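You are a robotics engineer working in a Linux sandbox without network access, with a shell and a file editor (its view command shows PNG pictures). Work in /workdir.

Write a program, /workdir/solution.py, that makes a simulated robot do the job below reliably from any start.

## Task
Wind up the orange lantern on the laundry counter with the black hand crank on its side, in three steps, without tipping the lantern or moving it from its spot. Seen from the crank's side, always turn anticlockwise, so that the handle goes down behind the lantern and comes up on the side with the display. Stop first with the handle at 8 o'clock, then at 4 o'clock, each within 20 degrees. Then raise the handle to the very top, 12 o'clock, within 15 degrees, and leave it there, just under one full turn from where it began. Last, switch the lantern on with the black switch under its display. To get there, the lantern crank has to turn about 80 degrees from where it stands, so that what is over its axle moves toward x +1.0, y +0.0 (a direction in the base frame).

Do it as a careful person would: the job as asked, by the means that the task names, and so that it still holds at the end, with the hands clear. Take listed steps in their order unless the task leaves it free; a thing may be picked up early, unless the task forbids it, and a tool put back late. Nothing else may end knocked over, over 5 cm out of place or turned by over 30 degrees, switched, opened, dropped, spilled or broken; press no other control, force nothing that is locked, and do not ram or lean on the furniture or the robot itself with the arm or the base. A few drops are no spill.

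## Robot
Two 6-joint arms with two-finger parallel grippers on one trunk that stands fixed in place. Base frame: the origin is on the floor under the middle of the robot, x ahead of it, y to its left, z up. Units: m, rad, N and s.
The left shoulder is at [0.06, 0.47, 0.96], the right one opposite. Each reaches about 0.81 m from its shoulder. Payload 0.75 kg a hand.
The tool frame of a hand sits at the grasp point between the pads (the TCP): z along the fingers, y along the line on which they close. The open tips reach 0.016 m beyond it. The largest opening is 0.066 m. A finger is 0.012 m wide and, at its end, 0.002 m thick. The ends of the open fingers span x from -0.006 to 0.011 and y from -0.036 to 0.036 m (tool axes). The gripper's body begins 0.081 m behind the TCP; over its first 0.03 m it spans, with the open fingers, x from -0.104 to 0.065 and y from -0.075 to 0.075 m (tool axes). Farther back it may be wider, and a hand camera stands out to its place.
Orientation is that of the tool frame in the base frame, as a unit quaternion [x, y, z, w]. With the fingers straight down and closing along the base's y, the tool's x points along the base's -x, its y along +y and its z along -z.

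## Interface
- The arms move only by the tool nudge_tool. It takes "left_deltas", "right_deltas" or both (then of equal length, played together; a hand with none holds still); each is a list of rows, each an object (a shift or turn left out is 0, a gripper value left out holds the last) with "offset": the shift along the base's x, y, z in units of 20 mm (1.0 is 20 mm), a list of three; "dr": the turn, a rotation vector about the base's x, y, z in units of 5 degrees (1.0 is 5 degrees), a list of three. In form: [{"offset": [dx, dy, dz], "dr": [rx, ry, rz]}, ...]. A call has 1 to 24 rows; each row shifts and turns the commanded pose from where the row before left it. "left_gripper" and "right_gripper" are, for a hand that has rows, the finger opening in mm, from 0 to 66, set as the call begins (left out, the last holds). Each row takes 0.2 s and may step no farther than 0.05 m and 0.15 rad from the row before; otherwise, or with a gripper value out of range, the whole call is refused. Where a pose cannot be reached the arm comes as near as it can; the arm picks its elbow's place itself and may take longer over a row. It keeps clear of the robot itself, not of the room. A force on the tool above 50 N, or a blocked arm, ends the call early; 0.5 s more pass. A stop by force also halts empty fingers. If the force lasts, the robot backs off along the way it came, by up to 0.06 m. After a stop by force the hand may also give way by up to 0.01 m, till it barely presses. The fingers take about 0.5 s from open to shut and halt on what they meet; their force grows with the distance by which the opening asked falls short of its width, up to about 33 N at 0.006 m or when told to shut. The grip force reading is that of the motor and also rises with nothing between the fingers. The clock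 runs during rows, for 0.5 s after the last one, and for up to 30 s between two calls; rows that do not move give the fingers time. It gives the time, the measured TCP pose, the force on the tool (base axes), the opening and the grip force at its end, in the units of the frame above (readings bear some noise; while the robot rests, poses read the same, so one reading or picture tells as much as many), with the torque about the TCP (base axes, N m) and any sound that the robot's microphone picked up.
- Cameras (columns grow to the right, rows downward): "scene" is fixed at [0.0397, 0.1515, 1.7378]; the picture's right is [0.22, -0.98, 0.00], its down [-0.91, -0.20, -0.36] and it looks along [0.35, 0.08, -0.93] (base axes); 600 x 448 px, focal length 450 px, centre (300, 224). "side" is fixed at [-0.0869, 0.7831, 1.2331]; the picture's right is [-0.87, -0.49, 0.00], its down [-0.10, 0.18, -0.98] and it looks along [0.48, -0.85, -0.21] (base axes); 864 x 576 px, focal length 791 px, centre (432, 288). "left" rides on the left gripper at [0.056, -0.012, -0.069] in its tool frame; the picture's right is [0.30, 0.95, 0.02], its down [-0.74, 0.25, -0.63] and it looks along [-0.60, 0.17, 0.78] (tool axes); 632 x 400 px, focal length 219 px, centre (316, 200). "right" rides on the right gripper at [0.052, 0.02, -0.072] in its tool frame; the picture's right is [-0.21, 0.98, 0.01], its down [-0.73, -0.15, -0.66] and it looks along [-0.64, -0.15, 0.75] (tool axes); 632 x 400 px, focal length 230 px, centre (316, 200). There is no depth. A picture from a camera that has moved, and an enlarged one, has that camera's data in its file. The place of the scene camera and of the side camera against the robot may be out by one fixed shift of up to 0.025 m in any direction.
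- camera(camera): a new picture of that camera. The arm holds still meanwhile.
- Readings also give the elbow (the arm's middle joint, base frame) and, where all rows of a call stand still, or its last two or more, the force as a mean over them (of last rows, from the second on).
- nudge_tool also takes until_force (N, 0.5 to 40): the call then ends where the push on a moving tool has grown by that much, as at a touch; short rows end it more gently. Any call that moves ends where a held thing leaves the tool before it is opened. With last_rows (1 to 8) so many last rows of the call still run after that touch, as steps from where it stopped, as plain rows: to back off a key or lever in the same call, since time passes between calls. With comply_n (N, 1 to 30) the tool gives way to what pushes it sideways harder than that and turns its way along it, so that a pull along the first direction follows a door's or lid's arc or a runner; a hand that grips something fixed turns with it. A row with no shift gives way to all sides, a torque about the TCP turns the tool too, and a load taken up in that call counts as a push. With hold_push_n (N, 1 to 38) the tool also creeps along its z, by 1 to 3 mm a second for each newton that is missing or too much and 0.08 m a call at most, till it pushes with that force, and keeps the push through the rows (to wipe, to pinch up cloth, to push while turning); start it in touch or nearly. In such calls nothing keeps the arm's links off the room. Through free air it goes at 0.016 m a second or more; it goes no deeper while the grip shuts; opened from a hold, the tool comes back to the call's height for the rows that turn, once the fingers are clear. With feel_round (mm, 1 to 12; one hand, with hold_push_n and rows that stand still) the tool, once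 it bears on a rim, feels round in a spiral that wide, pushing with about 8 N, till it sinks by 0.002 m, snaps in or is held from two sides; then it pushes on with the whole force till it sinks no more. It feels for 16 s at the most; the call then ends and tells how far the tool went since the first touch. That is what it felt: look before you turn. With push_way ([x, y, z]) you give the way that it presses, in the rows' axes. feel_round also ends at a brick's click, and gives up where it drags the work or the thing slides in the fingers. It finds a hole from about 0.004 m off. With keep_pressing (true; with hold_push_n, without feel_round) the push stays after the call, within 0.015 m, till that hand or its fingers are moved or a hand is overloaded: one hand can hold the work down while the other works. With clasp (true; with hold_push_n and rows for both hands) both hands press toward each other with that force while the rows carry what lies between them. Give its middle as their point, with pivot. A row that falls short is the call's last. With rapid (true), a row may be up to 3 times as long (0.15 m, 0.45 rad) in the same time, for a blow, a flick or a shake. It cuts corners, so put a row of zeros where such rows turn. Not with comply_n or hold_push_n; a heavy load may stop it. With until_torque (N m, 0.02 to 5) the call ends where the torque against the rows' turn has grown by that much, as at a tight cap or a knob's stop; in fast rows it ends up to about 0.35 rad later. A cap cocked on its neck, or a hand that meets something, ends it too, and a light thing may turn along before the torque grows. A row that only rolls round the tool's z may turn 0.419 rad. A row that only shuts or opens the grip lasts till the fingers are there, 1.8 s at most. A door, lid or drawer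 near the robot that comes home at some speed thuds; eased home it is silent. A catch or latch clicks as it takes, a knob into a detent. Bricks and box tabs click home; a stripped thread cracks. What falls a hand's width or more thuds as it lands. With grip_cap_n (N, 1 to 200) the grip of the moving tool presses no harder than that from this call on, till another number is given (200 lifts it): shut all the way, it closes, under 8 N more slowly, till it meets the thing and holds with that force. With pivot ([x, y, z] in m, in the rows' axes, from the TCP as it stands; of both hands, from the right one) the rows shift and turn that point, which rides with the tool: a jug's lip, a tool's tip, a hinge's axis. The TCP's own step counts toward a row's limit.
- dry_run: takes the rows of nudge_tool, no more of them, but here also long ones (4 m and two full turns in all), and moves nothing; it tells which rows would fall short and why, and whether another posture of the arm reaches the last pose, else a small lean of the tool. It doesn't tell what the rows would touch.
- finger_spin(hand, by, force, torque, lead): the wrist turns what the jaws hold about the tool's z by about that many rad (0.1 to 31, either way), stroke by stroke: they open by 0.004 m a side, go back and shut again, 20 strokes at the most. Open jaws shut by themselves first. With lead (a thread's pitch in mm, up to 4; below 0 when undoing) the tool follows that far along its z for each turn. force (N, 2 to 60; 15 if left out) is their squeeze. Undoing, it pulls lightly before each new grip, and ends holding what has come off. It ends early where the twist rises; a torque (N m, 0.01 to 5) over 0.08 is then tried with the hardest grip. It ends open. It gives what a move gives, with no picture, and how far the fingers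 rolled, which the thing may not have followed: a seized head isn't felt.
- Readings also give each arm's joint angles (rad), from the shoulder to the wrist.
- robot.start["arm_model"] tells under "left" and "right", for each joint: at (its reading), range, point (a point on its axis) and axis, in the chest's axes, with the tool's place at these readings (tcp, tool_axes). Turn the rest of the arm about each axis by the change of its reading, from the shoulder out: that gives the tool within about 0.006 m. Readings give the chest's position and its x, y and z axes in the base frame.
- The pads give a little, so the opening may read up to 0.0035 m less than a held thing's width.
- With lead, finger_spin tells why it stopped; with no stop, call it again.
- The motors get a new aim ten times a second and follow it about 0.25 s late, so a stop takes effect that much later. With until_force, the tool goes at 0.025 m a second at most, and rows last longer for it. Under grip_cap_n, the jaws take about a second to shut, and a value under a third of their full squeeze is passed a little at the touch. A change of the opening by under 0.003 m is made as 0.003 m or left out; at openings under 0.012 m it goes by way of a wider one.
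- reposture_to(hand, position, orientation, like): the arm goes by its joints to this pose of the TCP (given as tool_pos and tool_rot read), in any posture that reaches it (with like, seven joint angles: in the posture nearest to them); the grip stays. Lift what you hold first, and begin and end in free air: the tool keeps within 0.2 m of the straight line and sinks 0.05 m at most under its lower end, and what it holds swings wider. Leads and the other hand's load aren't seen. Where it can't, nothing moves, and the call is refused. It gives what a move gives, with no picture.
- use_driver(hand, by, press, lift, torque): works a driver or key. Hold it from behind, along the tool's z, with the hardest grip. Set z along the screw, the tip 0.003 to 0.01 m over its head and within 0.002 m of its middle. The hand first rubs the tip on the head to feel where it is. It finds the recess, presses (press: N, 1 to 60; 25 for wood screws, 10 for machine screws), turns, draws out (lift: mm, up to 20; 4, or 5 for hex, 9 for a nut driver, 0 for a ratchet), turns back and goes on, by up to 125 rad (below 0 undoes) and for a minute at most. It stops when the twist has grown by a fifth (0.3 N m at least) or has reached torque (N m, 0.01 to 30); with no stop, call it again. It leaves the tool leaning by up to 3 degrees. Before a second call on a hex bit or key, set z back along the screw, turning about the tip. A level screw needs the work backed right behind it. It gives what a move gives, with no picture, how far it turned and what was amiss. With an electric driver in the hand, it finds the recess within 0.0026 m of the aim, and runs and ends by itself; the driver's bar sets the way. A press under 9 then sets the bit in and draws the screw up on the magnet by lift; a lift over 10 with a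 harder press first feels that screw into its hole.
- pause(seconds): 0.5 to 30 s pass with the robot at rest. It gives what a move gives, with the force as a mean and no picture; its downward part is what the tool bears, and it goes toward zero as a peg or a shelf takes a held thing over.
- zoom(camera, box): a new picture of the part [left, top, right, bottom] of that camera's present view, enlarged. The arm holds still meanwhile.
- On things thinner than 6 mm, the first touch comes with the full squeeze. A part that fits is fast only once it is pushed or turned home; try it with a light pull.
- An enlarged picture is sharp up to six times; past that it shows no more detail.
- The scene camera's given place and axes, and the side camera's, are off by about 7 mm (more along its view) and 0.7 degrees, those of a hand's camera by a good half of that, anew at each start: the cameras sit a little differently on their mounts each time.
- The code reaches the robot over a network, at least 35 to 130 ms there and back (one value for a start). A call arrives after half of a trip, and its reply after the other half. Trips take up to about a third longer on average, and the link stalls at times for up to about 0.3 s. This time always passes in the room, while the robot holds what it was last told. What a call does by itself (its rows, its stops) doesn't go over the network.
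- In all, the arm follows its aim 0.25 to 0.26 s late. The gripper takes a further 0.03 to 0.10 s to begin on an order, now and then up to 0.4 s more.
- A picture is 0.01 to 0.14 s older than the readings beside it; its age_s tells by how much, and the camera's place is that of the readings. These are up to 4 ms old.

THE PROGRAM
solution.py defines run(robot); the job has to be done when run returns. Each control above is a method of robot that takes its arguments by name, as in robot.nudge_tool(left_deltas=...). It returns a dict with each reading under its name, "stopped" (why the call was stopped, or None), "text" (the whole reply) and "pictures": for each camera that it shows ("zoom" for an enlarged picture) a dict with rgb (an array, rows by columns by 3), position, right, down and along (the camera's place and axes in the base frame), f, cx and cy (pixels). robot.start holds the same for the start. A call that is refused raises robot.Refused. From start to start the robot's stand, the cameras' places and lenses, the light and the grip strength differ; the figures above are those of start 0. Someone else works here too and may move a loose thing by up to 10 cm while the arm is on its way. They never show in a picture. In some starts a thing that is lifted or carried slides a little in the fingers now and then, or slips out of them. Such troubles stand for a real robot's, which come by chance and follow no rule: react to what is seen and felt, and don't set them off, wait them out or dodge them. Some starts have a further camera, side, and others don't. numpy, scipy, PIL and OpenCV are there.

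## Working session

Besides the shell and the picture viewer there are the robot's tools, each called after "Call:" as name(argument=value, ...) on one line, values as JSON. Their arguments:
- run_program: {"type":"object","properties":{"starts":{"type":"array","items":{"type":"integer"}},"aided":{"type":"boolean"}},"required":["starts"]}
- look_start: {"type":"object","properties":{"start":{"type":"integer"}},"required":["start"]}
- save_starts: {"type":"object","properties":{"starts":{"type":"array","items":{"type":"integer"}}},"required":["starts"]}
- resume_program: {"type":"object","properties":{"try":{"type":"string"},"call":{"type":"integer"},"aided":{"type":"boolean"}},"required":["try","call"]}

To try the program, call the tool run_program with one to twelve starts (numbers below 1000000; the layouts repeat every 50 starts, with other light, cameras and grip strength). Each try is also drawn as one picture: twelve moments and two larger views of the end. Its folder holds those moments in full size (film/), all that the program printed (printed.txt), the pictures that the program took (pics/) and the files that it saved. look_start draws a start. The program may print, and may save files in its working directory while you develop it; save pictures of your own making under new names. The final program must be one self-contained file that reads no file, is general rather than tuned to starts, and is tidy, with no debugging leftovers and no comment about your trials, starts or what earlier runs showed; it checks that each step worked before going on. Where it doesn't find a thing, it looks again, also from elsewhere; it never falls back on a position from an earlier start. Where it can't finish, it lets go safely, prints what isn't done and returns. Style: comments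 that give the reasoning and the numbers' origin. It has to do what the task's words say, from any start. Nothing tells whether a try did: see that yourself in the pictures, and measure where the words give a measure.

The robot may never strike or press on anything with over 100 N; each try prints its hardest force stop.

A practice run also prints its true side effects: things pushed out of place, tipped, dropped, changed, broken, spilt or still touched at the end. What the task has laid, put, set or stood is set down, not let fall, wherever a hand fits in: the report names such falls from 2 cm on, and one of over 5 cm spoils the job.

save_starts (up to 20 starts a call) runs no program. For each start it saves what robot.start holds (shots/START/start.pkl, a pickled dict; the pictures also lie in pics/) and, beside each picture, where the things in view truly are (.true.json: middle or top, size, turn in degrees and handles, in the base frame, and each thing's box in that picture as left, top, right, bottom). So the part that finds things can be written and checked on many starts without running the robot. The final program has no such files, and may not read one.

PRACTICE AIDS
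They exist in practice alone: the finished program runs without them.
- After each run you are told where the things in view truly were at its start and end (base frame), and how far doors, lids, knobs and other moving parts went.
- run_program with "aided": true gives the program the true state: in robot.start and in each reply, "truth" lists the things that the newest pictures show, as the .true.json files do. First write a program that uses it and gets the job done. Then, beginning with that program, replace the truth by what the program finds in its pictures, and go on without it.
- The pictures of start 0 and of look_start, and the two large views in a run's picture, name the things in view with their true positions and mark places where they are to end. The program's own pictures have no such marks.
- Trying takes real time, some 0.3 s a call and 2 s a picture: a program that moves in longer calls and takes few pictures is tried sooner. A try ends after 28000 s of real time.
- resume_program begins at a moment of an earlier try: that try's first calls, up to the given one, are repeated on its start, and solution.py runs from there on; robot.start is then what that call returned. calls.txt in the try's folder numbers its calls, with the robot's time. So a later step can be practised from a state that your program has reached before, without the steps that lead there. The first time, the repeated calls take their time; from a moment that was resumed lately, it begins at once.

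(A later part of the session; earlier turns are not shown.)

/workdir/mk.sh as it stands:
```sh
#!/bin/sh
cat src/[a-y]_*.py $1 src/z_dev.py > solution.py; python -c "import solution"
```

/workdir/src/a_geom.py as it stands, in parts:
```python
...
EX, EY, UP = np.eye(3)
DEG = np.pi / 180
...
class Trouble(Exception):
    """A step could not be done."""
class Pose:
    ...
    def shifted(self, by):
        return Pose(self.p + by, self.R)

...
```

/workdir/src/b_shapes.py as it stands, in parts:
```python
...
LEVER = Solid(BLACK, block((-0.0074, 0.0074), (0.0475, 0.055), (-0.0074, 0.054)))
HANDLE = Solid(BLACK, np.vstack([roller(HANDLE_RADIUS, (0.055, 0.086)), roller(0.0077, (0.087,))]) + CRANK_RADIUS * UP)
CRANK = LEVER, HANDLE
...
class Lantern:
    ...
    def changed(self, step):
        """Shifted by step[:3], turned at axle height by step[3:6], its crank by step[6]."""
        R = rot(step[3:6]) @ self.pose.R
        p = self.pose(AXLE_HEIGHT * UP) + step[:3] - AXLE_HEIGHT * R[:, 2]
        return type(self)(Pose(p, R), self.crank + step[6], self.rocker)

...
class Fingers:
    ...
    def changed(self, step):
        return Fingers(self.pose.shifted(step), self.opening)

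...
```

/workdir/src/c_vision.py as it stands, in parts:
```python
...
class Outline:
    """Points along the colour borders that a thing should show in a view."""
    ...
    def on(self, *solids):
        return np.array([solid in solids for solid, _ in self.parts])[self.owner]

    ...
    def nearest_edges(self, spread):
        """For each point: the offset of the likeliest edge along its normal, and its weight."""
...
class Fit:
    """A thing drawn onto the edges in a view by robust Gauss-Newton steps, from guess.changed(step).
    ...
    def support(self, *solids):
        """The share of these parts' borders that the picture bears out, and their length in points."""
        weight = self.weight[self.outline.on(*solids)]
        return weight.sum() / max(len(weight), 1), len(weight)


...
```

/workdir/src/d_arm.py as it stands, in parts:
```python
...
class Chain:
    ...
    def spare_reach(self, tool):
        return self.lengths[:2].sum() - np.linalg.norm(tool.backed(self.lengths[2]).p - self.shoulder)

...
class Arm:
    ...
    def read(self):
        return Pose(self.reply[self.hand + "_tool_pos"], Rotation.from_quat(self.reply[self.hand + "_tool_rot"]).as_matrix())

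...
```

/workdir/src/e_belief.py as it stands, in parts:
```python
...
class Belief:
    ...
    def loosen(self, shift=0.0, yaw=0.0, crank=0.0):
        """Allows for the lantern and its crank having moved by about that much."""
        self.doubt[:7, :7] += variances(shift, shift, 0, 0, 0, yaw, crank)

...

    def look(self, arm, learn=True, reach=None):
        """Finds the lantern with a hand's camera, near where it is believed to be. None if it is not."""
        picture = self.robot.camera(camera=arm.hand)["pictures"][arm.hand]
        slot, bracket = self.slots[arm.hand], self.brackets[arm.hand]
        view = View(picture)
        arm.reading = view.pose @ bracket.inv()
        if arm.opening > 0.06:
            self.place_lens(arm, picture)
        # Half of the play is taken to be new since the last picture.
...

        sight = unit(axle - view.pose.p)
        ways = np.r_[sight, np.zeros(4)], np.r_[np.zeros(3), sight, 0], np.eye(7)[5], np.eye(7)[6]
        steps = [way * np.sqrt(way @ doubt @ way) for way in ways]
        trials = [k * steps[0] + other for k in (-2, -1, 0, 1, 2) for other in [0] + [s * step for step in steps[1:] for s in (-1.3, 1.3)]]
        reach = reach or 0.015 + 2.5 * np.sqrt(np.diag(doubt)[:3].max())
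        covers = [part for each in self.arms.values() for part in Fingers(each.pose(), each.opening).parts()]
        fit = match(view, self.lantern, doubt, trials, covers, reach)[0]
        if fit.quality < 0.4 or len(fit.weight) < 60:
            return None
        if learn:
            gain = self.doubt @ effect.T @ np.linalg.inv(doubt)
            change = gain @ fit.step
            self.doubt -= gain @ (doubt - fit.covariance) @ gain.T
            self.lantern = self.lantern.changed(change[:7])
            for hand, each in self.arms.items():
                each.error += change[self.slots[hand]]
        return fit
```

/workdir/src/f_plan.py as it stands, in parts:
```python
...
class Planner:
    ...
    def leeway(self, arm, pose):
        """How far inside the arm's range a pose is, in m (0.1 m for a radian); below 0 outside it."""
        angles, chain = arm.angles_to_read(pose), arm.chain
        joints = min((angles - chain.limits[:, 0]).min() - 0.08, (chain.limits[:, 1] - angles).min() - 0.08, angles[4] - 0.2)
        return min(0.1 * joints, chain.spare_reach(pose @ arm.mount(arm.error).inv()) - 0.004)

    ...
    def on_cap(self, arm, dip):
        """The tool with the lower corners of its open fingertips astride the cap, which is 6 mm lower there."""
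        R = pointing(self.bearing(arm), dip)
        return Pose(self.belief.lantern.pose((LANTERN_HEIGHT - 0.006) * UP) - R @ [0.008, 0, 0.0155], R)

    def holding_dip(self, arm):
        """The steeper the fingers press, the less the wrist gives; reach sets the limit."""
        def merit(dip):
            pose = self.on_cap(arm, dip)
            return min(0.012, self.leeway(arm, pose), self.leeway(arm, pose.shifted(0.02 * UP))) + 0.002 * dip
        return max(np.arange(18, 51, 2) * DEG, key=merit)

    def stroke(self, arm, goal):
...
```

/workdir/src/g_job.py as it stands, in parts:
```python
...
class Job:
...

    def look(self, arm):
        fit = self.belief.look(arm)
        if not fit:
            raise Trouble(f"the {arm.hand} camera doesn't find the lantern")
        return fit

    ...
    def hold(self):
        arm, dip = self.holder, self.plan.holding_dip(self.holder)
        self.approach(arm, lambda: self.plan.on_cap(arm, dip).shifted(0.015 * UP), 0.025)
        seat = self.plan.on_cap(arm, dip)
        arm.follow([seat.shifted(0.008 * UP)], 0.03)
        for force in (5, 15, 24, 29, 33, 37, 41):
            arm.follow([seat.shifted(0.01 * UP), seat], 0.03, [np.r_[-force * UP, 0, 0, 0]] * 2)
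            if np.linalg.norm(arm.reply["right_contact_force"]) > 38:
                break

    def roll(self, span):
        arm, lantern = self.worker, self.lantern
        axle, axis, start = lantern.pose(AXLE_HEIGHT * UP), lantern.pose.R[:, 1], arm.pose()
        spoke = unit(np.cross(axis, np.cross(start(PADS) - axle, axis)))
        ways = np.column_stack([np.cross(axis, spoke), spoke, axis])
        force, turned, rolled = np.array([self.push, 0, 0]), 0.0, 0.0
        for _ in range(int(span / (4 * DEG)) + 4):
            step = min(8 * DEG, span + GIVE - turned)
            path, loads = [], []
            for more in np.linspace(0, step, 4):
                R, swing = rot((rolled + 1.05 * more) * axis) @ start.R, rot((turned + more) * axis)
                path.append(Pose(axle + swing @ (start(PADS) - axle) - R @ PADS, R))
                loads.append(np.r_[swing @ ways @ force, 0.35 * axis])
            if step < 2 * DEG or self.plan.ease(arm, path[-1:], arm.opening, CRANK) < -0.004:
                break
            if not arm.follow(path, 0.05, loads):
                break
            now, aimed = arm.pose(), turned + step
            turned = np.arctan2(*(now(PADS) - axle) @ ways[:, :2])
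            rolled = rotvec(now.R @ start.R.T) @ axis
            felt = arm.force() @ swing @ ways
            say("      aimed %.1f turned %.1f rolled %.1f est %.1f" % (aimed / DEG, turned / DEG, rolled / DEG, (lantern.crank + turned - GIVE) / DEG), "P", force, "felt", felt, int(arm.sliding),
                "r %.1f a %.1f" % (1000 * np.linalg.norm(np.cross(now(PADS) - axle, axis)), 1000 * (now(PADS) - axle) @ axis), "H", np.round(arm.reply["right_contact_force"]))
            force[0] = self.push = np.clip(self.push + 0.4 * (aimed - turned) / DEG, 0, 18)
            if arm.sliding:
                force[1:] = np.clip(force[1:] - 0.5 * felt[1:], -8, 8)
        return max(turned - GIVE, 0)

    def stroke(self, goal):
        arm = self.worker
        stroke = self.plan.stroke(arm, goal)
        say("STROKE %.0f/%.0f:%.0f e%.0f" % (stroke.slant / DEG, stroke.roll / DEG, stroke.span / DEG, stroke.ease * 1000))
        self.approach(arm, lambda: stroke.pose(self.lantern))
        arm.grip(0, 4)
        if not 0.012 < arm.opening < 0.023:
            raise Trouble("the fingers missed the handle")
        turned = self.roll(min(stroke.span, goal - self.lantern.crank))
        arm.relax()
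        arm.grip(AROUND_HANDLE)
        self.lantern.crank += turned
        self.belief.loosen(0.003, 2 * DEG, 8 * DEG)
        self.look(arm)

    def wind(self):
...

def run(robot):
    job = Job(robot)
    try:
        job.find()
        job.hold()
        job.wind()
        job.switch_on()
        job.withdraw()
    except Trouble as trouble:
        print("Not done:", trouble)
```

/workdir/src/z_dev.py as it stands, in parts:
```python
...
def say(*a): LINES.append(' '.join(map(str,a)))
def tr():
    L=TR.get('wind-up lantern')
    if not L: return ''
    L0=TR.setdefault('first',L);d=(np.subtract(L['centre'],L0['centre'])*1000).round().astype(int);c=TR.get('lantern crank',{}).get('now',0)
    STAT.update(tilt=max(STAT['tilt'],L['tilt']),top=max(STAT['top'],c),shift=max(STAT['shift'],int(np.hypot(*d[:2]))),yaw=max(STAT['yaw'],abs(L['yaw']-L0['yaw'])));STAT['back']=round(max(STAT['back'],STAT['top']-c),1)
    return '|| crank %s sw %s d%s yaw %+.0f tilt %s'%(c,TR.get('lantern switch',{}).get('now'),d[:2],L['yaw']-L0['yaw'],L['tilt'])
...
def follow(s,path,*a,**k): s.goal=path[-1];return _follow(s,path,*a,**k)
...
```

View /workdir/runs/020_start1/film.png

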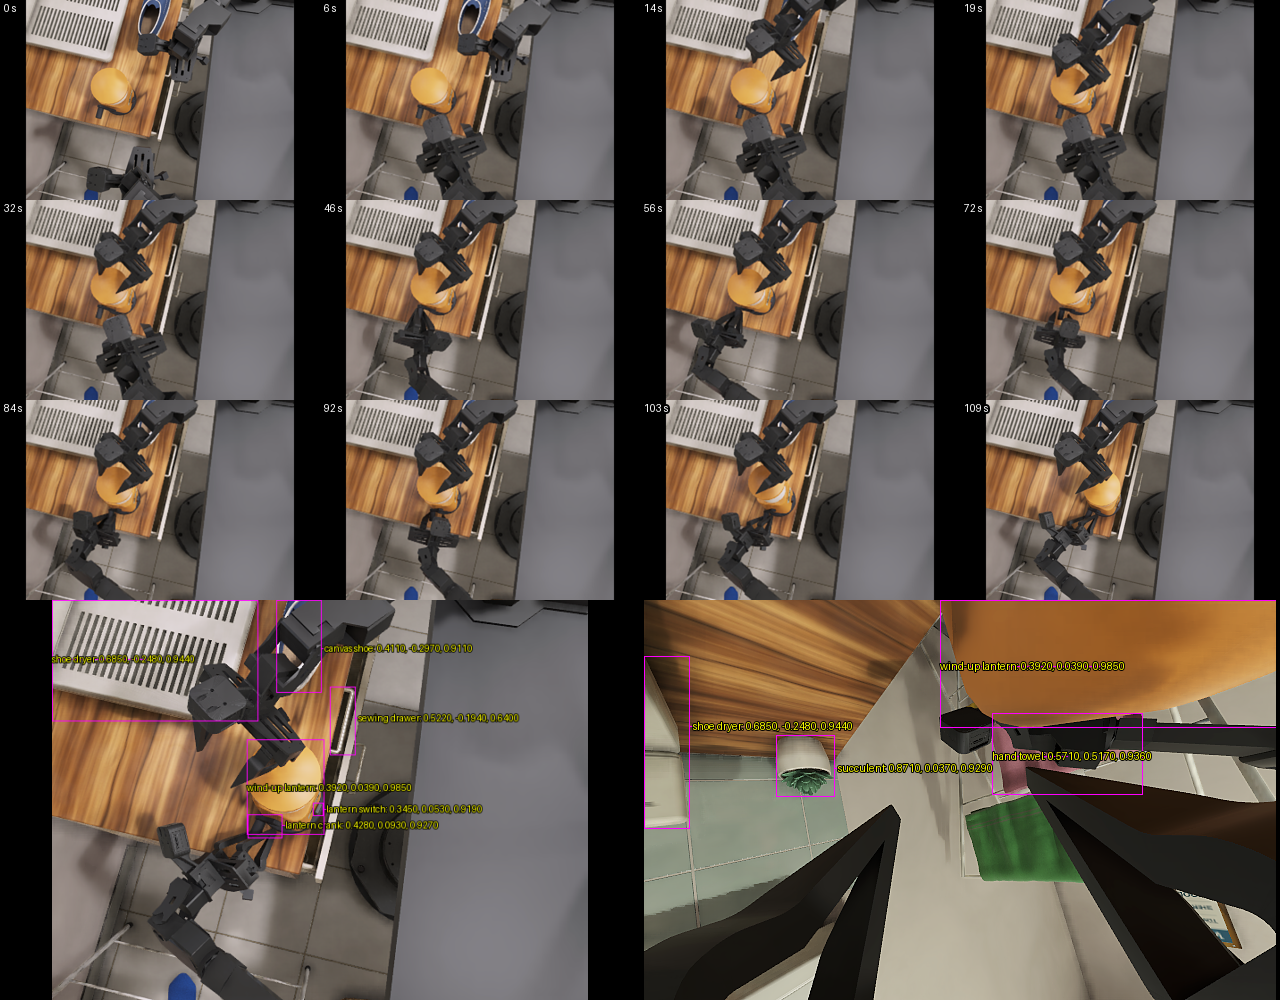

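```bash
cd /workdir && cut -c1-220 runs/020_start1/trace.txt | head -90
```

```text
   pic 0 q0.71 n87 [39.2 45.5 -6.7] [ 0.   0.  -9.6  0. ] crank 40.0 sup 0.00 0 || crank 40.0 sw -10.0 d[0 0] yaw +0 tilt 0
   pic 1 q0.73 n426 [-0.4  0.8  1.5] [ 0.1 -0.1  4.8 -0.5] crank 39.5 sup 0.78 78 || crank 40.0 sw -10.0 d[0 0] yaw +0 tilt 0
  5.7 l 17  err [ 1.  -1.7  0.2] [-0.1  0.1 -0.2] F [-12   7  -6] w 0.0659 || crank 40.0 sw -10.0 d[0 0] yaw +0 tilt 0
  9.0 r 13  err [0.4 0.2 0.8] [ 0.1  0.1 -0. ] F [ 9 13  5] w 0.0659 || crank 40.0 sw -10.0 d[0 0] yaw +0 tilt 0
   pic 2 q0.69 n87 [39.2 45.4 -1.4] [ 0.   0.   5.6 -0. ] crank 39.5 sup 0.00 0 || crank 40.0 sw -10.0 d[0 0] yaw +0 tilt 0
   pic 3 q0.70 n427 [-0.4  0.8  1.7] [  0.1  -0.1 -10.3   0. ] crank 39.5 sup 0.76 78 || crank 40.0 sw -10.0 d[0 0] yaw +0 tilt 0
   pic 4 q0.69 n361 [-13.3  13.7 -23.3] [ 5.3  0.8 -2.6  0.5] crank 40.0 sup 0.80 62 || crank 40.0 sw -10.0 d[0 0] yaw +0 tilt 0
   pic 5 q0.69 n283 [-6.  16.4  3.3] [ 1.8 -1.1 -0.  -0.1] crank 39.9 sup 0.00 0 || crank 40.0 sw -10.0 d[0 0] yaw +0 tilt 0
 14.2 r 6  err [0.6 0.4 1.1] [0.1 0.  0. ] F [-15 -18 -10] w 0.0659 || crank 40.0 sw -10.0 d[0 0] yaw +0 tilt 0
   pic 6 q0.77 n310 [-3.   1.  -0.2] [ 0.4  0.4 -0.1  0. ] crank 39.9 sup 0.00 0 || crank 40.0 sw -10.0 d[0 0] yaw +0 tilt 0
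 17.4 r 9  err [ 0.8 -0.6 -0.2] [-0.1 -0.2  0.4] F [-19 -21 -10] w 0.0659 || crank 40.0 sw -10.0 d[0 0] yaw +0 tilt 0
   pic 7 q0.73 n261 [-1.5 -0.2  0.3] [0.1 0.4 0.1 0. ] crank 39.9 sup 0.00 0 || crank 40.0 sw -10.0 d[0 0] yaw +0 tilt 0
 19.3 r 3  err [ 1.2  1.2 -6.7] [-0.4  0.2  0.5] F [21 27 10] w 0.0659 || crank 40.0 sw -10.0 d[0 0] yaw +0 tilt 0
 20.8 r 4  err [ 0.4 -0.3  1.2] [-0.  -0.   0.1] F [17 22 14] w 0.0659 || crank 40.0 sw -10.0 d[0 0] yaw +0 tilt 0
 22.6 r 5  err [ 0.1 -0.9  1. ] [-0.  -0.   0.1] F [10 15 19] w 0.0659 || crank 40.0 sw -10.0 d[0 0] yaw +0 tilt 0
 24.3 r 5  err [-0.7 -2.   0.4] [-0.4  0.3  0.1] F [-6 -8 15] w 0.0659 || crank 40.0 sw -10.0 d[0 0] yaw +0 tilt 0
 25.6 r 3  err [-0.7 -2.2  0.3] [-0.5  0.3 -0.1] F [ -9 -13  17] w 0.0659 || crank 40.0 sw -10.0 d[0 0] yaw +0 tilt 0
 26.6 r 2  err [-0.7 -2.3  0.1] [-0.5  0.3 -0.1] F [-4 -6 26] w 0.0661 || crank 40.0 sw -10.0 d[0 0] yaw +0 tilt 0
NOTE stopped in row 2 (right hand): the force on the tool passed its limit at 50 N (the readings are from after the stop); the commanded pose is now the measured one {'stopped in row 2 (right hand)': 'the force on the to
 28.1 r 2  err [-1.  -1.8  1. ] [-0.5  0.1  0. ] F [4 3 4] w 0.0659 || crank 40.0 sw -10.0 d[0 0] yaw +0 tilt 0
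NOTE stopped in row 15 (right hand): the force on the tool passed its limit at 50 N (the readings are from after the stop); the commanded pose is now the measured one {'stopped in row 15 (right hand)': 'the force on the 
 31.9 r 15  err [-2.5 -4.1  0.9] [-0.4  0.3 -0.3] F [4 5 5] w 0.0659 || crank 40.0 sw -10.0 d[0 0] yaw +0 tilt 0
 33.4 l 3 {'left_gripper': 40.0} err [ 3.4 -9.8 11.1] [-5.5 -0.7  1.5] F [ 6 -2  4] w 0.04 || crank 40.0 sw -10.0 d[0 0] yaw +0 tilt 0
STROKE 26/46:80 e9
 39.1 l 16  err [-2.9 -0.2  0.5] [ 0.6  0.  -0.2] F [-13   5   0] w 0.04 || crank 40.0 sw -10.0 d[0 0] yaw +0 tilt 0
   pic 8 q0.68 n411 [-0.5 -6.6  7.2] [-1.4 -0.2 -1.4 -0.2] crank 39.7 sup 0.77 115 || crank 40.0 sw -10.0 d[0 0] yaw +0 tilt 0
 42.2 l 8  err [-1.3  1.6  0.4] [ 0.3 -0.1 -0. ] F [-15   4   0] w 0.04 || crank 40.0 sw -10.0 d[0 0] yaw +0 tilt 0
   pic 9 q0.67 n399 [1.  0.3 0.5] [-0.2  0.  -0.1 -0.1] crank 39.7 sup 0.59 84 || crank 40.0 sw -10.0 d[0 0] yaw +0 tilt 0
 43.9 l 2  err [-0.3  0.5 -0.9] [ 0.1 -0.1  0. ] F [-13   4   2] w 0.04 || crank 40.0 sw -10.0 d[0 0] yaw +0 tilt 0
 45.6 l 4 {'left_gripper': 0} err [0.2 0.1 0.1] [-0.1 -0.2 -0.1] F [-15   5   2] w 0.0168 || crank 40.0 sw -10.0 d[0 0] yaw -1 tilt 0
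 47.1 l 4  err [1.9 1.2 1.6] [-0.4  0.1  0.5] F [-15   6   9] w 0.0166 || crank 44.8 sw -10.0 d[3 1] yaw -1 tilt 1
      aimed 8.0 turned 8.0 rolled 8.5 est 44.2 P [7. 0. 0.] felt [ 6.1 -5.9 -1.4] 1 r 47.5 a 77.6 H [8. 8. 7.]
 48.3 l 3  err [2.7 1.4 1.9] [-0.3  0.2  0.6] F [-14   4   8] w 0.0166 || crank 52.9 sw -10.0 d[3 2] yaw -1 tilt 2
      aimed 16.0 turned 15.8 rolled 17.0 est 52.0 P [7.  3.  0.7] felt [ 5.5 -6.3  1.1] 1 r 48.3 a 77.8 H [ 8. 10.  8.]
 49.6 l 3  err [4.3 2.3 2.5] [-0.1  0.1  0.7] F [-18   3   7] w 0.0166 || crank 60.4 sw -10.0 d[4 3] yaw -1 tilt 2
      aimed 23.8 turned 23.3 rolled 25.4 est 59.5 P [7.1 6.1 0.1] felt [ 6.3 -3.2  2.4] 1 r 49.9 a 78.9 H [ 7. 10.  7.]
 51.0 l 3  err [4.7 2.  2.7] [-0.3 -0.1  0.5] F [-18   5   8] w 0.0166 || crank 68.3 sw -10.0 d[4 3] yaw -1 tilt 2
      aimed 31.3 turned 30.1 rolled 33.7 est 66.3 P [ 7.3  7.7 -1.1] felt [ 7.8 -3.5  0.6] 1 r 50.3 a 78.6 H [8. 9. 7.]
 52.2 l 3  err [4.6 2.1 2. ] [-0.2  0.1  1. ] F [-16   4   8] w 0.0166 || crank 76.7 sw -10.0 d[5 3] yaw -1 tilt 2
      aimed 38.1 turned 37.0 rolled 42.2 est 73.1 P [ 7.8  8.  -1.4] felt [ 7.1 -6.1  1.9] 1 r 49.8 a 78.7 H [8. 9. 6.]
 53.5 l 3  err [4.9 1.9 1. ] [-0.3  0.5  1. ] F [-16   4   8] w 0.0166 || crank 85.4 sw -10.0 d[5 3] yaw -1 tilt 2
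      aimed 45.0 turned 44.3 rolled 51.0 est 80.5 P [ 8.2  8.  -2.4] felt [ 8.4 -7.   2.1] 1 r 49.9 a 78.5 H [8. 8. 7.]
 54.7 l 3  err [ 4.8  2.  -0.4] [-0.2  0.9  1. ] F [-17   6  12] w 0.0166 || crank 94.8 sw -10.0 d[5 3] yaw +0 tilt 2
      aimed 52.3 turned 52.6 rolled 60.3 est 88.8 P [ 8.5  8.  -3.4] felt [12.7 -6.9  0.1] 1 r 49.7 a 78.6 H [8. 9. 6.]
 56.0 l 3  err [ 4.3  1.9 -0.7] [-0.3  1.   1.2] F [-19  10  11] w 0.0166 || crank 104.2 sw -10.0 d[5 3] yaw +0 tilt 2
      aimed 60.6 turned 60.5 rolled 69.7 est 96.7 P [ 8.4  8.  -3.4] felt [12.1 -4.9 -2.1] 1 r 49.2 a 78.5 H [8. 8. 6.]
 57.2 l 3  err [ 3.2  3.7 -2.4] [-0.5  1.4  1.1] F [-20   9  13] w 0.0166 || crank 113.7 sw -10.0 d[5 2] yaw +0 tilt 2
      aimed 68.5 turned 70.2 rolled 79.4 est 106.4 P [ 8.4  8.  -2.4] felt [14.9 -5.8 -0.7] 1 r 48.5 a 80.1 H [7. 8. 6.]
 58.7 l 3  err [ 2.8  5.4 -2.1] [-0.4  1.   0.7] F [-20  11  13] w 0.0166 || crank 122.8 sw -10.0 d[5 2] yaw -1 tilt 2
      aimed 78.2 turned 79.2 rolled 88.7 est 115.4 P [ 7.7  8.  -2. ] felt [17.3 -7.6 -1.8] 1 r 48.1 a 81.8 H [5. 4. 5.]
 60.0 l 3  err [ 2.9  5.9 -2.2] [-0.4  0.9  0.4] F [-22  10  14] w 0.0166 || crank 128.0 sw -10.0 d[6 2] yaw -1 tilt 2
      aimed 83.6 turned 84.3 rolled 94.1 est 120.5 P [ 7.3  8.  -1.1] felt [19.2 -6.3 -0.3] 1 r 48.3 a 82.3 H [6. 5. 4.]
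 61.4 l 4  err [ 2.9  6.  -2.4] [-0.5  0.7  0.3] F [-7  1  1] w 0.0166 || crank 128.1 sw -10.0 d[5 2] yaw -1 tilt 2
 62.9 l 3 {'left_gripper': 40.0} err [ 2.2  6.  -3.7] [-0.4  0.8  0.3] F [15 -5  1] w 0.0397 || crank 128.1 sw -10.0 d[2 0] yaw -1 tilt 0
   pic 10 q0.68 n315 [4.3 4.1 2.4] [-0.7  0.3  0.8  7.4] crank 127.9 sup 0.55 85 || crank 128.1 sw -10.0 d[2 0] yaw -1 tilt 0
# stop 127.90879107406553 || crank 128.1 sw -10.0 d[2 0] yaw -1 tilt 0
STROKE 38/26:37 e10
 72.2 l 21  err [-0.9 -1.1 -3. ] [0.3 0.6 0.1] F [18 -7 -4] w 0.0397 || crank 128.1 sw -10.0 d[2 0] yaw -1 tilt 0
   pic 11 q0.67 n349 [ 0.7 -3.3 -0.5] [ 0.  -0.2 -0.2  0.1] crank 128.1 sup 0.52 101 || crank 128.1 sw -10.0 d[2 0] yaw -1 tilt 0
 74.1 l 3  err [ 1.2 -0.3  3.2] [-0.3 -0.6 -0. ] F [ 0  2 -7] w 0.0397 || crank 128.1 sw -10.0 d[2 0] yaw -1 tilt 0
 75.2 l 2  err [ 0.2 -0.   1.5] [ 0.4 -0.5 -0.2] F [ 2  1 -7] w 0.0397 || crank 128.1 sw -10.0 d[2 0] yaw -1 tilt 0
 76.8 l 4 {'left_gripper': 0} err [ 0.6 -0.1  2. ] [ 0.6 -0.5 -0.2] F [3 0 0] w 0.0166 || crank 128.0 sw -10.0 d[2 0] yaw -1 tilt 0
 78.8 l 6  err [-1.7 -0.9  1.8] [-0.1  0.8  0. ] F [-12   7   9] w 0.0166 || crank 133.5 sw -10.0 d[ 0 -1] yaw +0 tilt 0
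      aimed 8.0 turned 7.7 rolled 9.2 est 132.3 P [7. 0. 0.] felt [10.   2.9 -1.4] 1 r 41.9 a 74.9 H [6. 5. 4.]
 80.2 l 3  err [-2.  -1.8  1.8] [-0.2  0.9 -0.2] F [-12   6   7] w 0.0166 || crank 141.1 sw -10.0 d[ 0 -2] yaw +0 tilt 0
      aimed 15.7 turned 16.2 rolled 18.5 est 140.8 P [ 7.1 -1.4  0.7] felt [ 8.8  2.  -0.4] 1 r 41.7 a 74.0 H [4. 5. 4.]
 81.4 l 3  err [-3.4 -3.   3.8] [-0.3  1.  -0.4] F [-12   5   5] w 0.0162 || crank 142.0 sw -10.0 d[-5 -3] yaw +1 tilt 0
      aimed 24.2 turned 25.3 rolled 27.8 est 149.8 P [ 6.9 -2.4  0.9] felt [8.2 1.  1.2] 1 r 39.4 a 72.6 H [6. 5. 4.]
 82.7 l 3  err [-3.4 -3.4  5.6] [-0.5  1.  -0.1] F [-13   6   4] w 0.0157 || crank 142.1 sw -10.0 d[-10  -4] yaw +2 tilt 0
      aimed 33.3 turned 34.5 rolled 37.1 est 159.1 P [ 6.5 -2.9  0.3] felt [8.3 1.3 1.2] 1 r 38.0 a 72.2 H [4. 6. 4.]
 84.0 l 3  err [-4.  -4.7  6.3] [-0.9  1.  -0.2] F [-15   4   3] w 0.015 || crank 142.2 sw -10.0 d[-15  -4] yaw +3 tilt 0
      aimed 40.9 turned 43.9 rolled 44.8 est 168.5 P [ 6.  -3.6 -0.3] felt [6.9 0.9 2.8] 1 r 37.4 a 71.0 H [3. 6. 4.]
 85.4 l 4  err [-4.3 -4.7  5.9] [-0.8  1.3 -0.2] F [-1 -1  0] w 0.015 || crank 142.2 sw -10.0 d[-15  -4] yaw +3 tilt 0
 86.9 l 3 {'left_gripper': 40.0} err [-4.2 -5.4  6.5] [-1.1  1.2 -0.2] F [ 6 -4  0] w 0.0402 || crank 142.2 sw -10.0 d[-15  -4] yaw +3 tilt 0
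   pic 12 q0.60 n280 [-16.4  -5.7   1.5] [-0.1  0.1  1.8 -0.3] crank 168.2 sup 0.00 48 || crank 142.2 sw -10.0 d[-15  -4] yaw +3 tilt 0
STROKE 38/18:72 e6
 91.7 l 11  err [-0.3  0.5 -1.5] [0.2 0.5 0.3] F [16 -6 -5] w 0.0402 || crank 142.2 sw -10.0 d[-16  -6] yaw +6 tilt 0
   pic 13 q0.44 n329 [-4.5 -0.8  0.6] [-0.  -0.2  1.6 -9.6] crank 158.6 sup 0.07 104 || crank 142.2 sw -10.0 d[-16  -6] yaw +6 tilt 0
 93.4 l 2  err [-0.3 -0.2  0. ] [-0.   0.  -0.3] F [16 -6 -4] w 0.0402 || crank 142.2 sw -10.0 d[-16  -6] yaw +6 tilt 0
 95.1 l 4 {'left_gripper': 0} err [1.2 0.2 2.1] [-0.2 -0.3  0.3] F [17 -8  1] w 0.015 || crank 142.5 sw -10.0 d[-20  -8] yaw +10 tilt 0
 96.7 l 5  err [-3.4 -3.1  0.4] [-0.2  1.2  0. ] F [-13   6   3] w 0.0142 || crank 142.6 sw -10.0 d[-32 -10] yaw +7 tilt 0
      aimed 8.0 turned 12.1 rolled 9.6 est 167.2 P [4.8 0.  0. ] felt [ 2.5  1.9 -0.1] 1 r 42.4 a 73.0 H [3. 5. 4.]
 98.0 l 3  err [-2.1 -2.5  0.5] [-0.   0.6 -0.2] F [-14   6   1] w 0.0138 || crank 142.6 sw -10.0 d[-39  -8] yaw +6 tilt 0
      aimed 20.1 turned 22.7 rolled 18.6 est 177.9 P [ 3.1 -1.   0. ] felt [ 1.4  0.4 -0. ] 1 r 42.9 a 73.7 H [3. 5. 2.]
 99.3 l 3  err [-2.6 -1.4 -0. ] [ 0.1  0.7 -0.2] F [-15   6   1] w 0.0136 || crank 142.7 sw -10.0 d[-45  -8] yaw +6 tilt 1
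      aimed 30.7 turned 34.0 rolled 27.7 est 189.1 P [ 2.1 -1.2  0. ] felt [ 1.1 -0.   0.5] 1 r 43.9 a 74.8 H [3. 5. 3.]
100.5 l 3  err [-1.6 -1.4  0.2] [ 0.1  0.5 -0.3] F [-16   5  -1] w 0.0134 || crank 142.7 sw -10.0 d[-49  -9] yaw +6 tilt 4
      aimed 42.0 turned 44.0 rolled 36.6 est 199.1 P [ 0.8 -1.2 -0.2] felt [ 0.5 -1.4  1.3] 1 r 43.8 a 74.7 H [4. 6. 4.]
101.8 l 3  err [-1.5 -1.7 -0.7] [-0.3  0.9  0.3] F [-17   6   0] w 0.0136 || crank 142.8 sw -10.0 d[-52 -10] yaw +6 tilt 5
      aimed 52.0 turned 53.2 rolled 45.9 est 208.3 P [ 0.  -0.5 -0.9] felt [ 0.6 -1.5  0.3] 1 r 44.9 a 74.4 H [3. 5. 3.]
```

```bash
cd /workdir && python - <<'P'
import re
def sub(f,a,b):
    s=open(f).read(); assert a in s,(f,a); open(f,'w').write(s.replace(a,b))
sub('src/f_plan.py','''        """The steeper the fingers press, the less the wrist gives; reach sets the limit."""
        def merit(dip):
            pose = self.on_cap(arm, dip)
            return min(0.012, self.leeway(arm, pose), self.leeway(arm, pose.shifted(0.02 * UP))) + 0.002 * dip
        return max(np.arange(18, 51, 2) * DEG, key=merit)
''','''        """The steeper the fingers press, the less the wrist gives. But the elbow has to stay bent:
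        in a stretched arm the joints' friction reads as 30 N, which trips the robot's stop."""
        def merit(dip):
            pose = self.on_cap(arm, dip)
            return min(0.06, arm.chain.spare_reach(pose)) + 10 * min(0, self.leeway(arm, pose)) + 0.002 * dip
        return max(np.arange(20, 51, 2) * DEG, key=merit)
''')
sub('src/g_job.py','''        for force in (5, 15, 24, 29, 33, 37, 41):
            arm.follow([seat.shifted(0.01 * UP), seat], 0.03, [np.r_[-force * UP, 0, 0, 0]] * 2)
            if np.linalg.norm(arm.reply["right_contact_force"]) > 38:
                break
''','''        say("# hold dip", dip / DEG, arm.chain.spare_reach(seat))
        for force in (5, 15, 22, 27, 31, 34):
            if not arm.follow([seat.shifted(0.01 * UP), seat], 0.03, [np.r_[-force * UP, 0, 0, 0]] * 2):
                raise Trouble("the hold was lost")
            if np.linalg.norm(arm.reply["right_contact_force"]) > 36:
                break
        say("# held", force, arm.reply["right_contact_force"], tr())
''')
sub('src/g_job.py','''self.push = np.clip(self.push + 0.4 * (aimed - turned) / DEG, 0, 18)''','''self.push = np.clip(self.push + 0.4 * (aimed - turned) / DEG, 5, 18)''')
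sub('src/g_job.py','''        self.belief.loosen(0.003, 2 * DEG, 8 * DEG)
        self.look(arm)
''','''        self.belief.loosen(0.003, 2 * DEG, 15 * DEG)
        self.look(arm, crank=True)
''')
sub('src/g_job.py','''    def look(self, arm):
        fit = self.belief.look(arm)
''','''    def look(self, arm, crank=False):
        fit = self.belief.look(arm, crank=crank)
''')
sub('src/e_belief.py','def look(self, arm, learn=True, reach=None):','def look(self, arm, learn=True, reach=None, crank=False):')
sub('src/e_belief.py','''        if fit.quality < 0.4 or len(fit.weight) < 60:
            return None
''','''        if crank and fit.quality:
            fit = with_best_crank(view, self.lantern, doubt, covers, fit.step)
        if fit.quality < 0.4 or len(fit.weight) < 60:
            return None
''')
open('src/c_vision.py','a').write('''

def with_best_crank(view, guess, doubt, covers, step):
    """A fit of the lantern whose housing is found at step, with the crank tried all round."""
    def score(trial):
        outline = Outline(view, guess.changed(trial), covers)
        return (outline.nearest_edges(4)[1] - 0.2)[outline.on(*CRANK)].sum()

    trials = sorted((np.r_[step[:6], turn] for turn in np.arange(-120, 61, 4) * DEG), key=score)[-2:]
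    return max((Fit(view, guess, doubt, covers, trial) for trial in trials + [step]), key=lambda fit: fit.score)
''')
sub('src/z_dev.py','def run(robot):','''_wbc=with_best_crank
def with_best_crank(*a):
    f=_wbc(*a);say('#   sweep q%.2f'%f.quality,'crank %.1f'%(f.thing.crank/DEG),'sup %.2f %d'%f.support(LEVER,HANDLE),tr());return f
def run(robot):''')
P
./mk.sh
```

```text
(no output)
```

Call:
run_program(starts=[1,3,6], aided=true)

```text
start 1: the program ran to its end; ended at 278 s after 167 calls; force stops 0; side effects: none; picture: runs/021_start1/film.png
truly, at the start (base frame, m): lantern crank middle [0.506, 0.106, 0.98], turned to 40.0 degrees (shut 0.0, open 360.0); lantern switch middle [0.43, 0.051, 0.919], turned to -10.0 degrees (shut -10.0, open 10.0); wind-up lantern middle [0.48, 0.047, 0.985], turned -94.0 degrees; canvas shoe middle [0.411, -0.297, 0.911], turned -8.0 degrees; hand towel middle [0.571, 0.517, 0.936], its own corners [[0.398, 0.509, 0.818], [0.72, 0.492, 0.807], [0.733, 0.507, 0.839], [0.42, 0.553, 0.819]], 12% lying open; tea towel middle [0.699, 0.421, 1.188], its own corners [[0.555, 0.431, 1.085], [0.826, 0.394, 1.094], [0.838, 0.422, 1.087], [0.567, 0.449, 1.096]], 12% lying open
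truly, at the end (base frame, m): lantern crank middle [0.549, 0.116, 0.988], turned to 349.9 degrees (shut 0.0, open 360.0); lantern switch middle [0.479, 0.09, 0.919], turned to 10.0 degrees (shut -10.0, open 10.0); wind-up lantern middle [0.52, 0.062, 0.985], turned -124.0 degrees; tea towel middle [0.699, 0.421, 1.188], its own corners [[0.555, 0.431, 1.085], [0.826, 0.394, 1.094], [0.838, 0.422, 1.087], [0.567, 0.449, 1.096]], 12% lying open; canvas shoe middle [0.411, -0.297, 0.911], turned -8.0 degrees; hand towel middle [0.571, 0.517, 0.936], its own corners [[0.398, 0.509, 0.818], [0.72, 0.492, 0.807], [0.733, 0.507, 0.839], [0.42, 0.553, 0.819]], 12% lying open; shoe dryer middle [0.685, -0.248, 0.944], turned -95.0 degrees
truly, parts that move: lantern crank turns from 0 (shut) to 360 (open) degrees: 40 at the start, 40 to 349.9 on the way, 349.9 at the end; lantern switch turns from -10 (shut) to 10 (open) degrees: -10 at the start, -10 to 10 on the way, 10 at the end; sewing drawer slides from 0 (shut) to 390 (open) mm: 0 at the start, 0 to 0 on the way, 0 at the end; shoe dryer button slides from 0 (shut) to 3 (open) mm: -0 at the start, -0 to -0 on the way, -0 at the end
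{'tilt': 1, 'back': 0.1, 'top': 349.9, 'shift': 43, 'yaw': 30.0, 't': 276.8} || crank 349.9 sw 10.0 d[40 15] yaw -30 tilt 0

start 3: the program ran to its end; ended at 76 s after 46 calls; force stops 0; side effects: lantern is still touched; lantern crank is still touched; picture: runs/021_start3/film.png
truly, at the start (base frame, m): lantern crank middle [0.478, 0.138, 0.984], turned to 40.0 degrees (shut 0.0, open 360.0); lantern switch middle [0.406, 0.079, 0.923], turned to -10.0 degrees (shut -10.0, open 10.0); wind-up lantern middle [0.455, 0.078, 0.989], turned -91.0 degrees; canvas shoe middle [0.448, -0.257, 0.915], turned 0.0 degrees; hand towel middle [0.49, 0.571, 0.939], its own corners [[0.32, 0.538, 0.822], [0.641, 0.568, 0.811], [0.652, 0.584, 0.843], [0.336, 0.586, 0.823]], 12% lying open; tea towel middle [0.63, 0.495, 1.192], its own corners [[0.487, 0.484, 1.089], [0.76, 0.486, 1.098], [0.768, 0.516, 1.09], [0.496, 0.504, 1.1]], 12% lying open; shoe dryer button middle [0.552, -0.289, 0.898], slid to -0.0 (shut 0.0, open 0.003)
truly, at the end (base frame, m): lantern crank middle [0.468, 0.148, 0.939], turned to 124.3 degrees (shut 0.0, open 360.0); lantern switch middle [0.391, 0.086, 0.923], turned to -10.0 degrees (shut -10.0, open 10.0); wind-up lantern middle [0.441, 0.087, 0.989], turned -89.0 degrees; succulent middle [0.855, 0.139, 0.927], turned 23.0 degrees; shoe dryer middle [0.713, -0.17, 0.948], turned -87.0 degrees; canvas shoe middle [0.448, -0.257, 0.915], turned 0.0 degrees; sewing drawer middle [0.543, -0.14, 0.644], slid to 0.0 (shut 0.0, open 0.39); shoe dryer button middle [0.552, -0.289, 0.898], slid to -0.0 (shut 0.0, open 0.003); hand towel middle [0.49, 0.571, 0.939], its own corners [[0.32, 0.538, 0.822], [0.641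, 0.568, 0.811], [0.652, 0.584, 0.843], [0.336, 0.586, 0.823]], 12% lying open; tea towel middle [0.63, 0.495, 1.192], its own corners [[0.487, 0.484, 1.089], [0.76, 0.486, 1.098], [0.768, 0.516, 1.09], [0.496, 0.504, 1.1]], 12% lying open
truly, parts that move: lantern crank turns from 0 (shut) to 360 (open) degrees: 40 at the start, 40 to 124.3 on the way, 124.3 at the end; lantern switch turns from -10 (shut) to 10 (open) degrees: -10 at the start, -10 to -10 on the way, -10 at the end; shoe dryer button slides from 0 (shut) to 3 (open) mm: -0 at the start, -0 to -0 on the way, -0 at the end; sewing drawer slides from 0 (shut) to 390 (open) mm: 0 at the start, 0 to 0 on the way, 0 at the end
Not done: the left camera doesn't find the lantern
{'tilt': 0, 'back': 0, 'top': 124.3, 'shift': 16, 'yaw': 2.0, 't': 76.1} || crank 124.3 sw -10.0 d[-14   9] yaw +2 tilt 0

start 6: the program ran to its end; ended at 26 s after 19 calls; force stops 1, the hardest at 50 N; side effects: none; picture: runs/021_start6/film.png
truly, at the start (base frame, m): lantern crank middle [0.518, 0.116, 0.983], turned to 40.0 degrees (shut 0.0, open 360.0); lantern switch middle [0.425, 0.109, 0.922], turned to -10.0 degrees (shut -10.0, open 10.0); wind-up lantern middle [0.464, 0.08, 0.988], turned -126.0 degrees; canvas shoe middle [0.471, -0.258, 0.914], turned 3.0 degrees; shoe dryer button middle [0.576, -0.285, 0.897], slid to -0.0 (shut 0.0, open 0.003)
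truly, at the end (base frame, m): lantern crank middle [0.517, 0.116, 0.983], turned to 40.0 degrees (shut 0.0, open 360.0); lantern switch middle [0.424, 0.109, 0.922], turned to -10.0 degrees (shut -10.0, open 10.0); wind-up lantern middle [0.464, 0.08, 0.988], turned -126.0 degrees; canvas shoe middle [0.471, -0.258, 0.914], turned 3.0 degrees; shoe dryer middle [0.731, -0.158, 0.947], turned -84.0 degrees; shoe dryer button middle [0.576, -0.285, 0.897], slid to -0.0 (shut 0.0, open 0.003)
truly, parts that move: lantern crank turns from 0 (shut) to 360 (open) degrees: 40 at the start, 40 to 40 on the way, 40 at the end; lantern switch turns from -10 (shut) to 10 (open) degrees: -10 at the start, -10 to -10 on the way, -10 at the end; shoe dryer button slides from 0 (shut) to 3 (open) mm: -0 at the start, -0 to -0 on the way, -0 at the end
Not done: the hold was lost
{'tilt': 0, 'back': 0, 'top': 40.0, 'shift': 1, 'yaw': 0, 't': 26.3} || crank 40.0 sw -10.0 d[0 0] yaw +0 tilt 0
```

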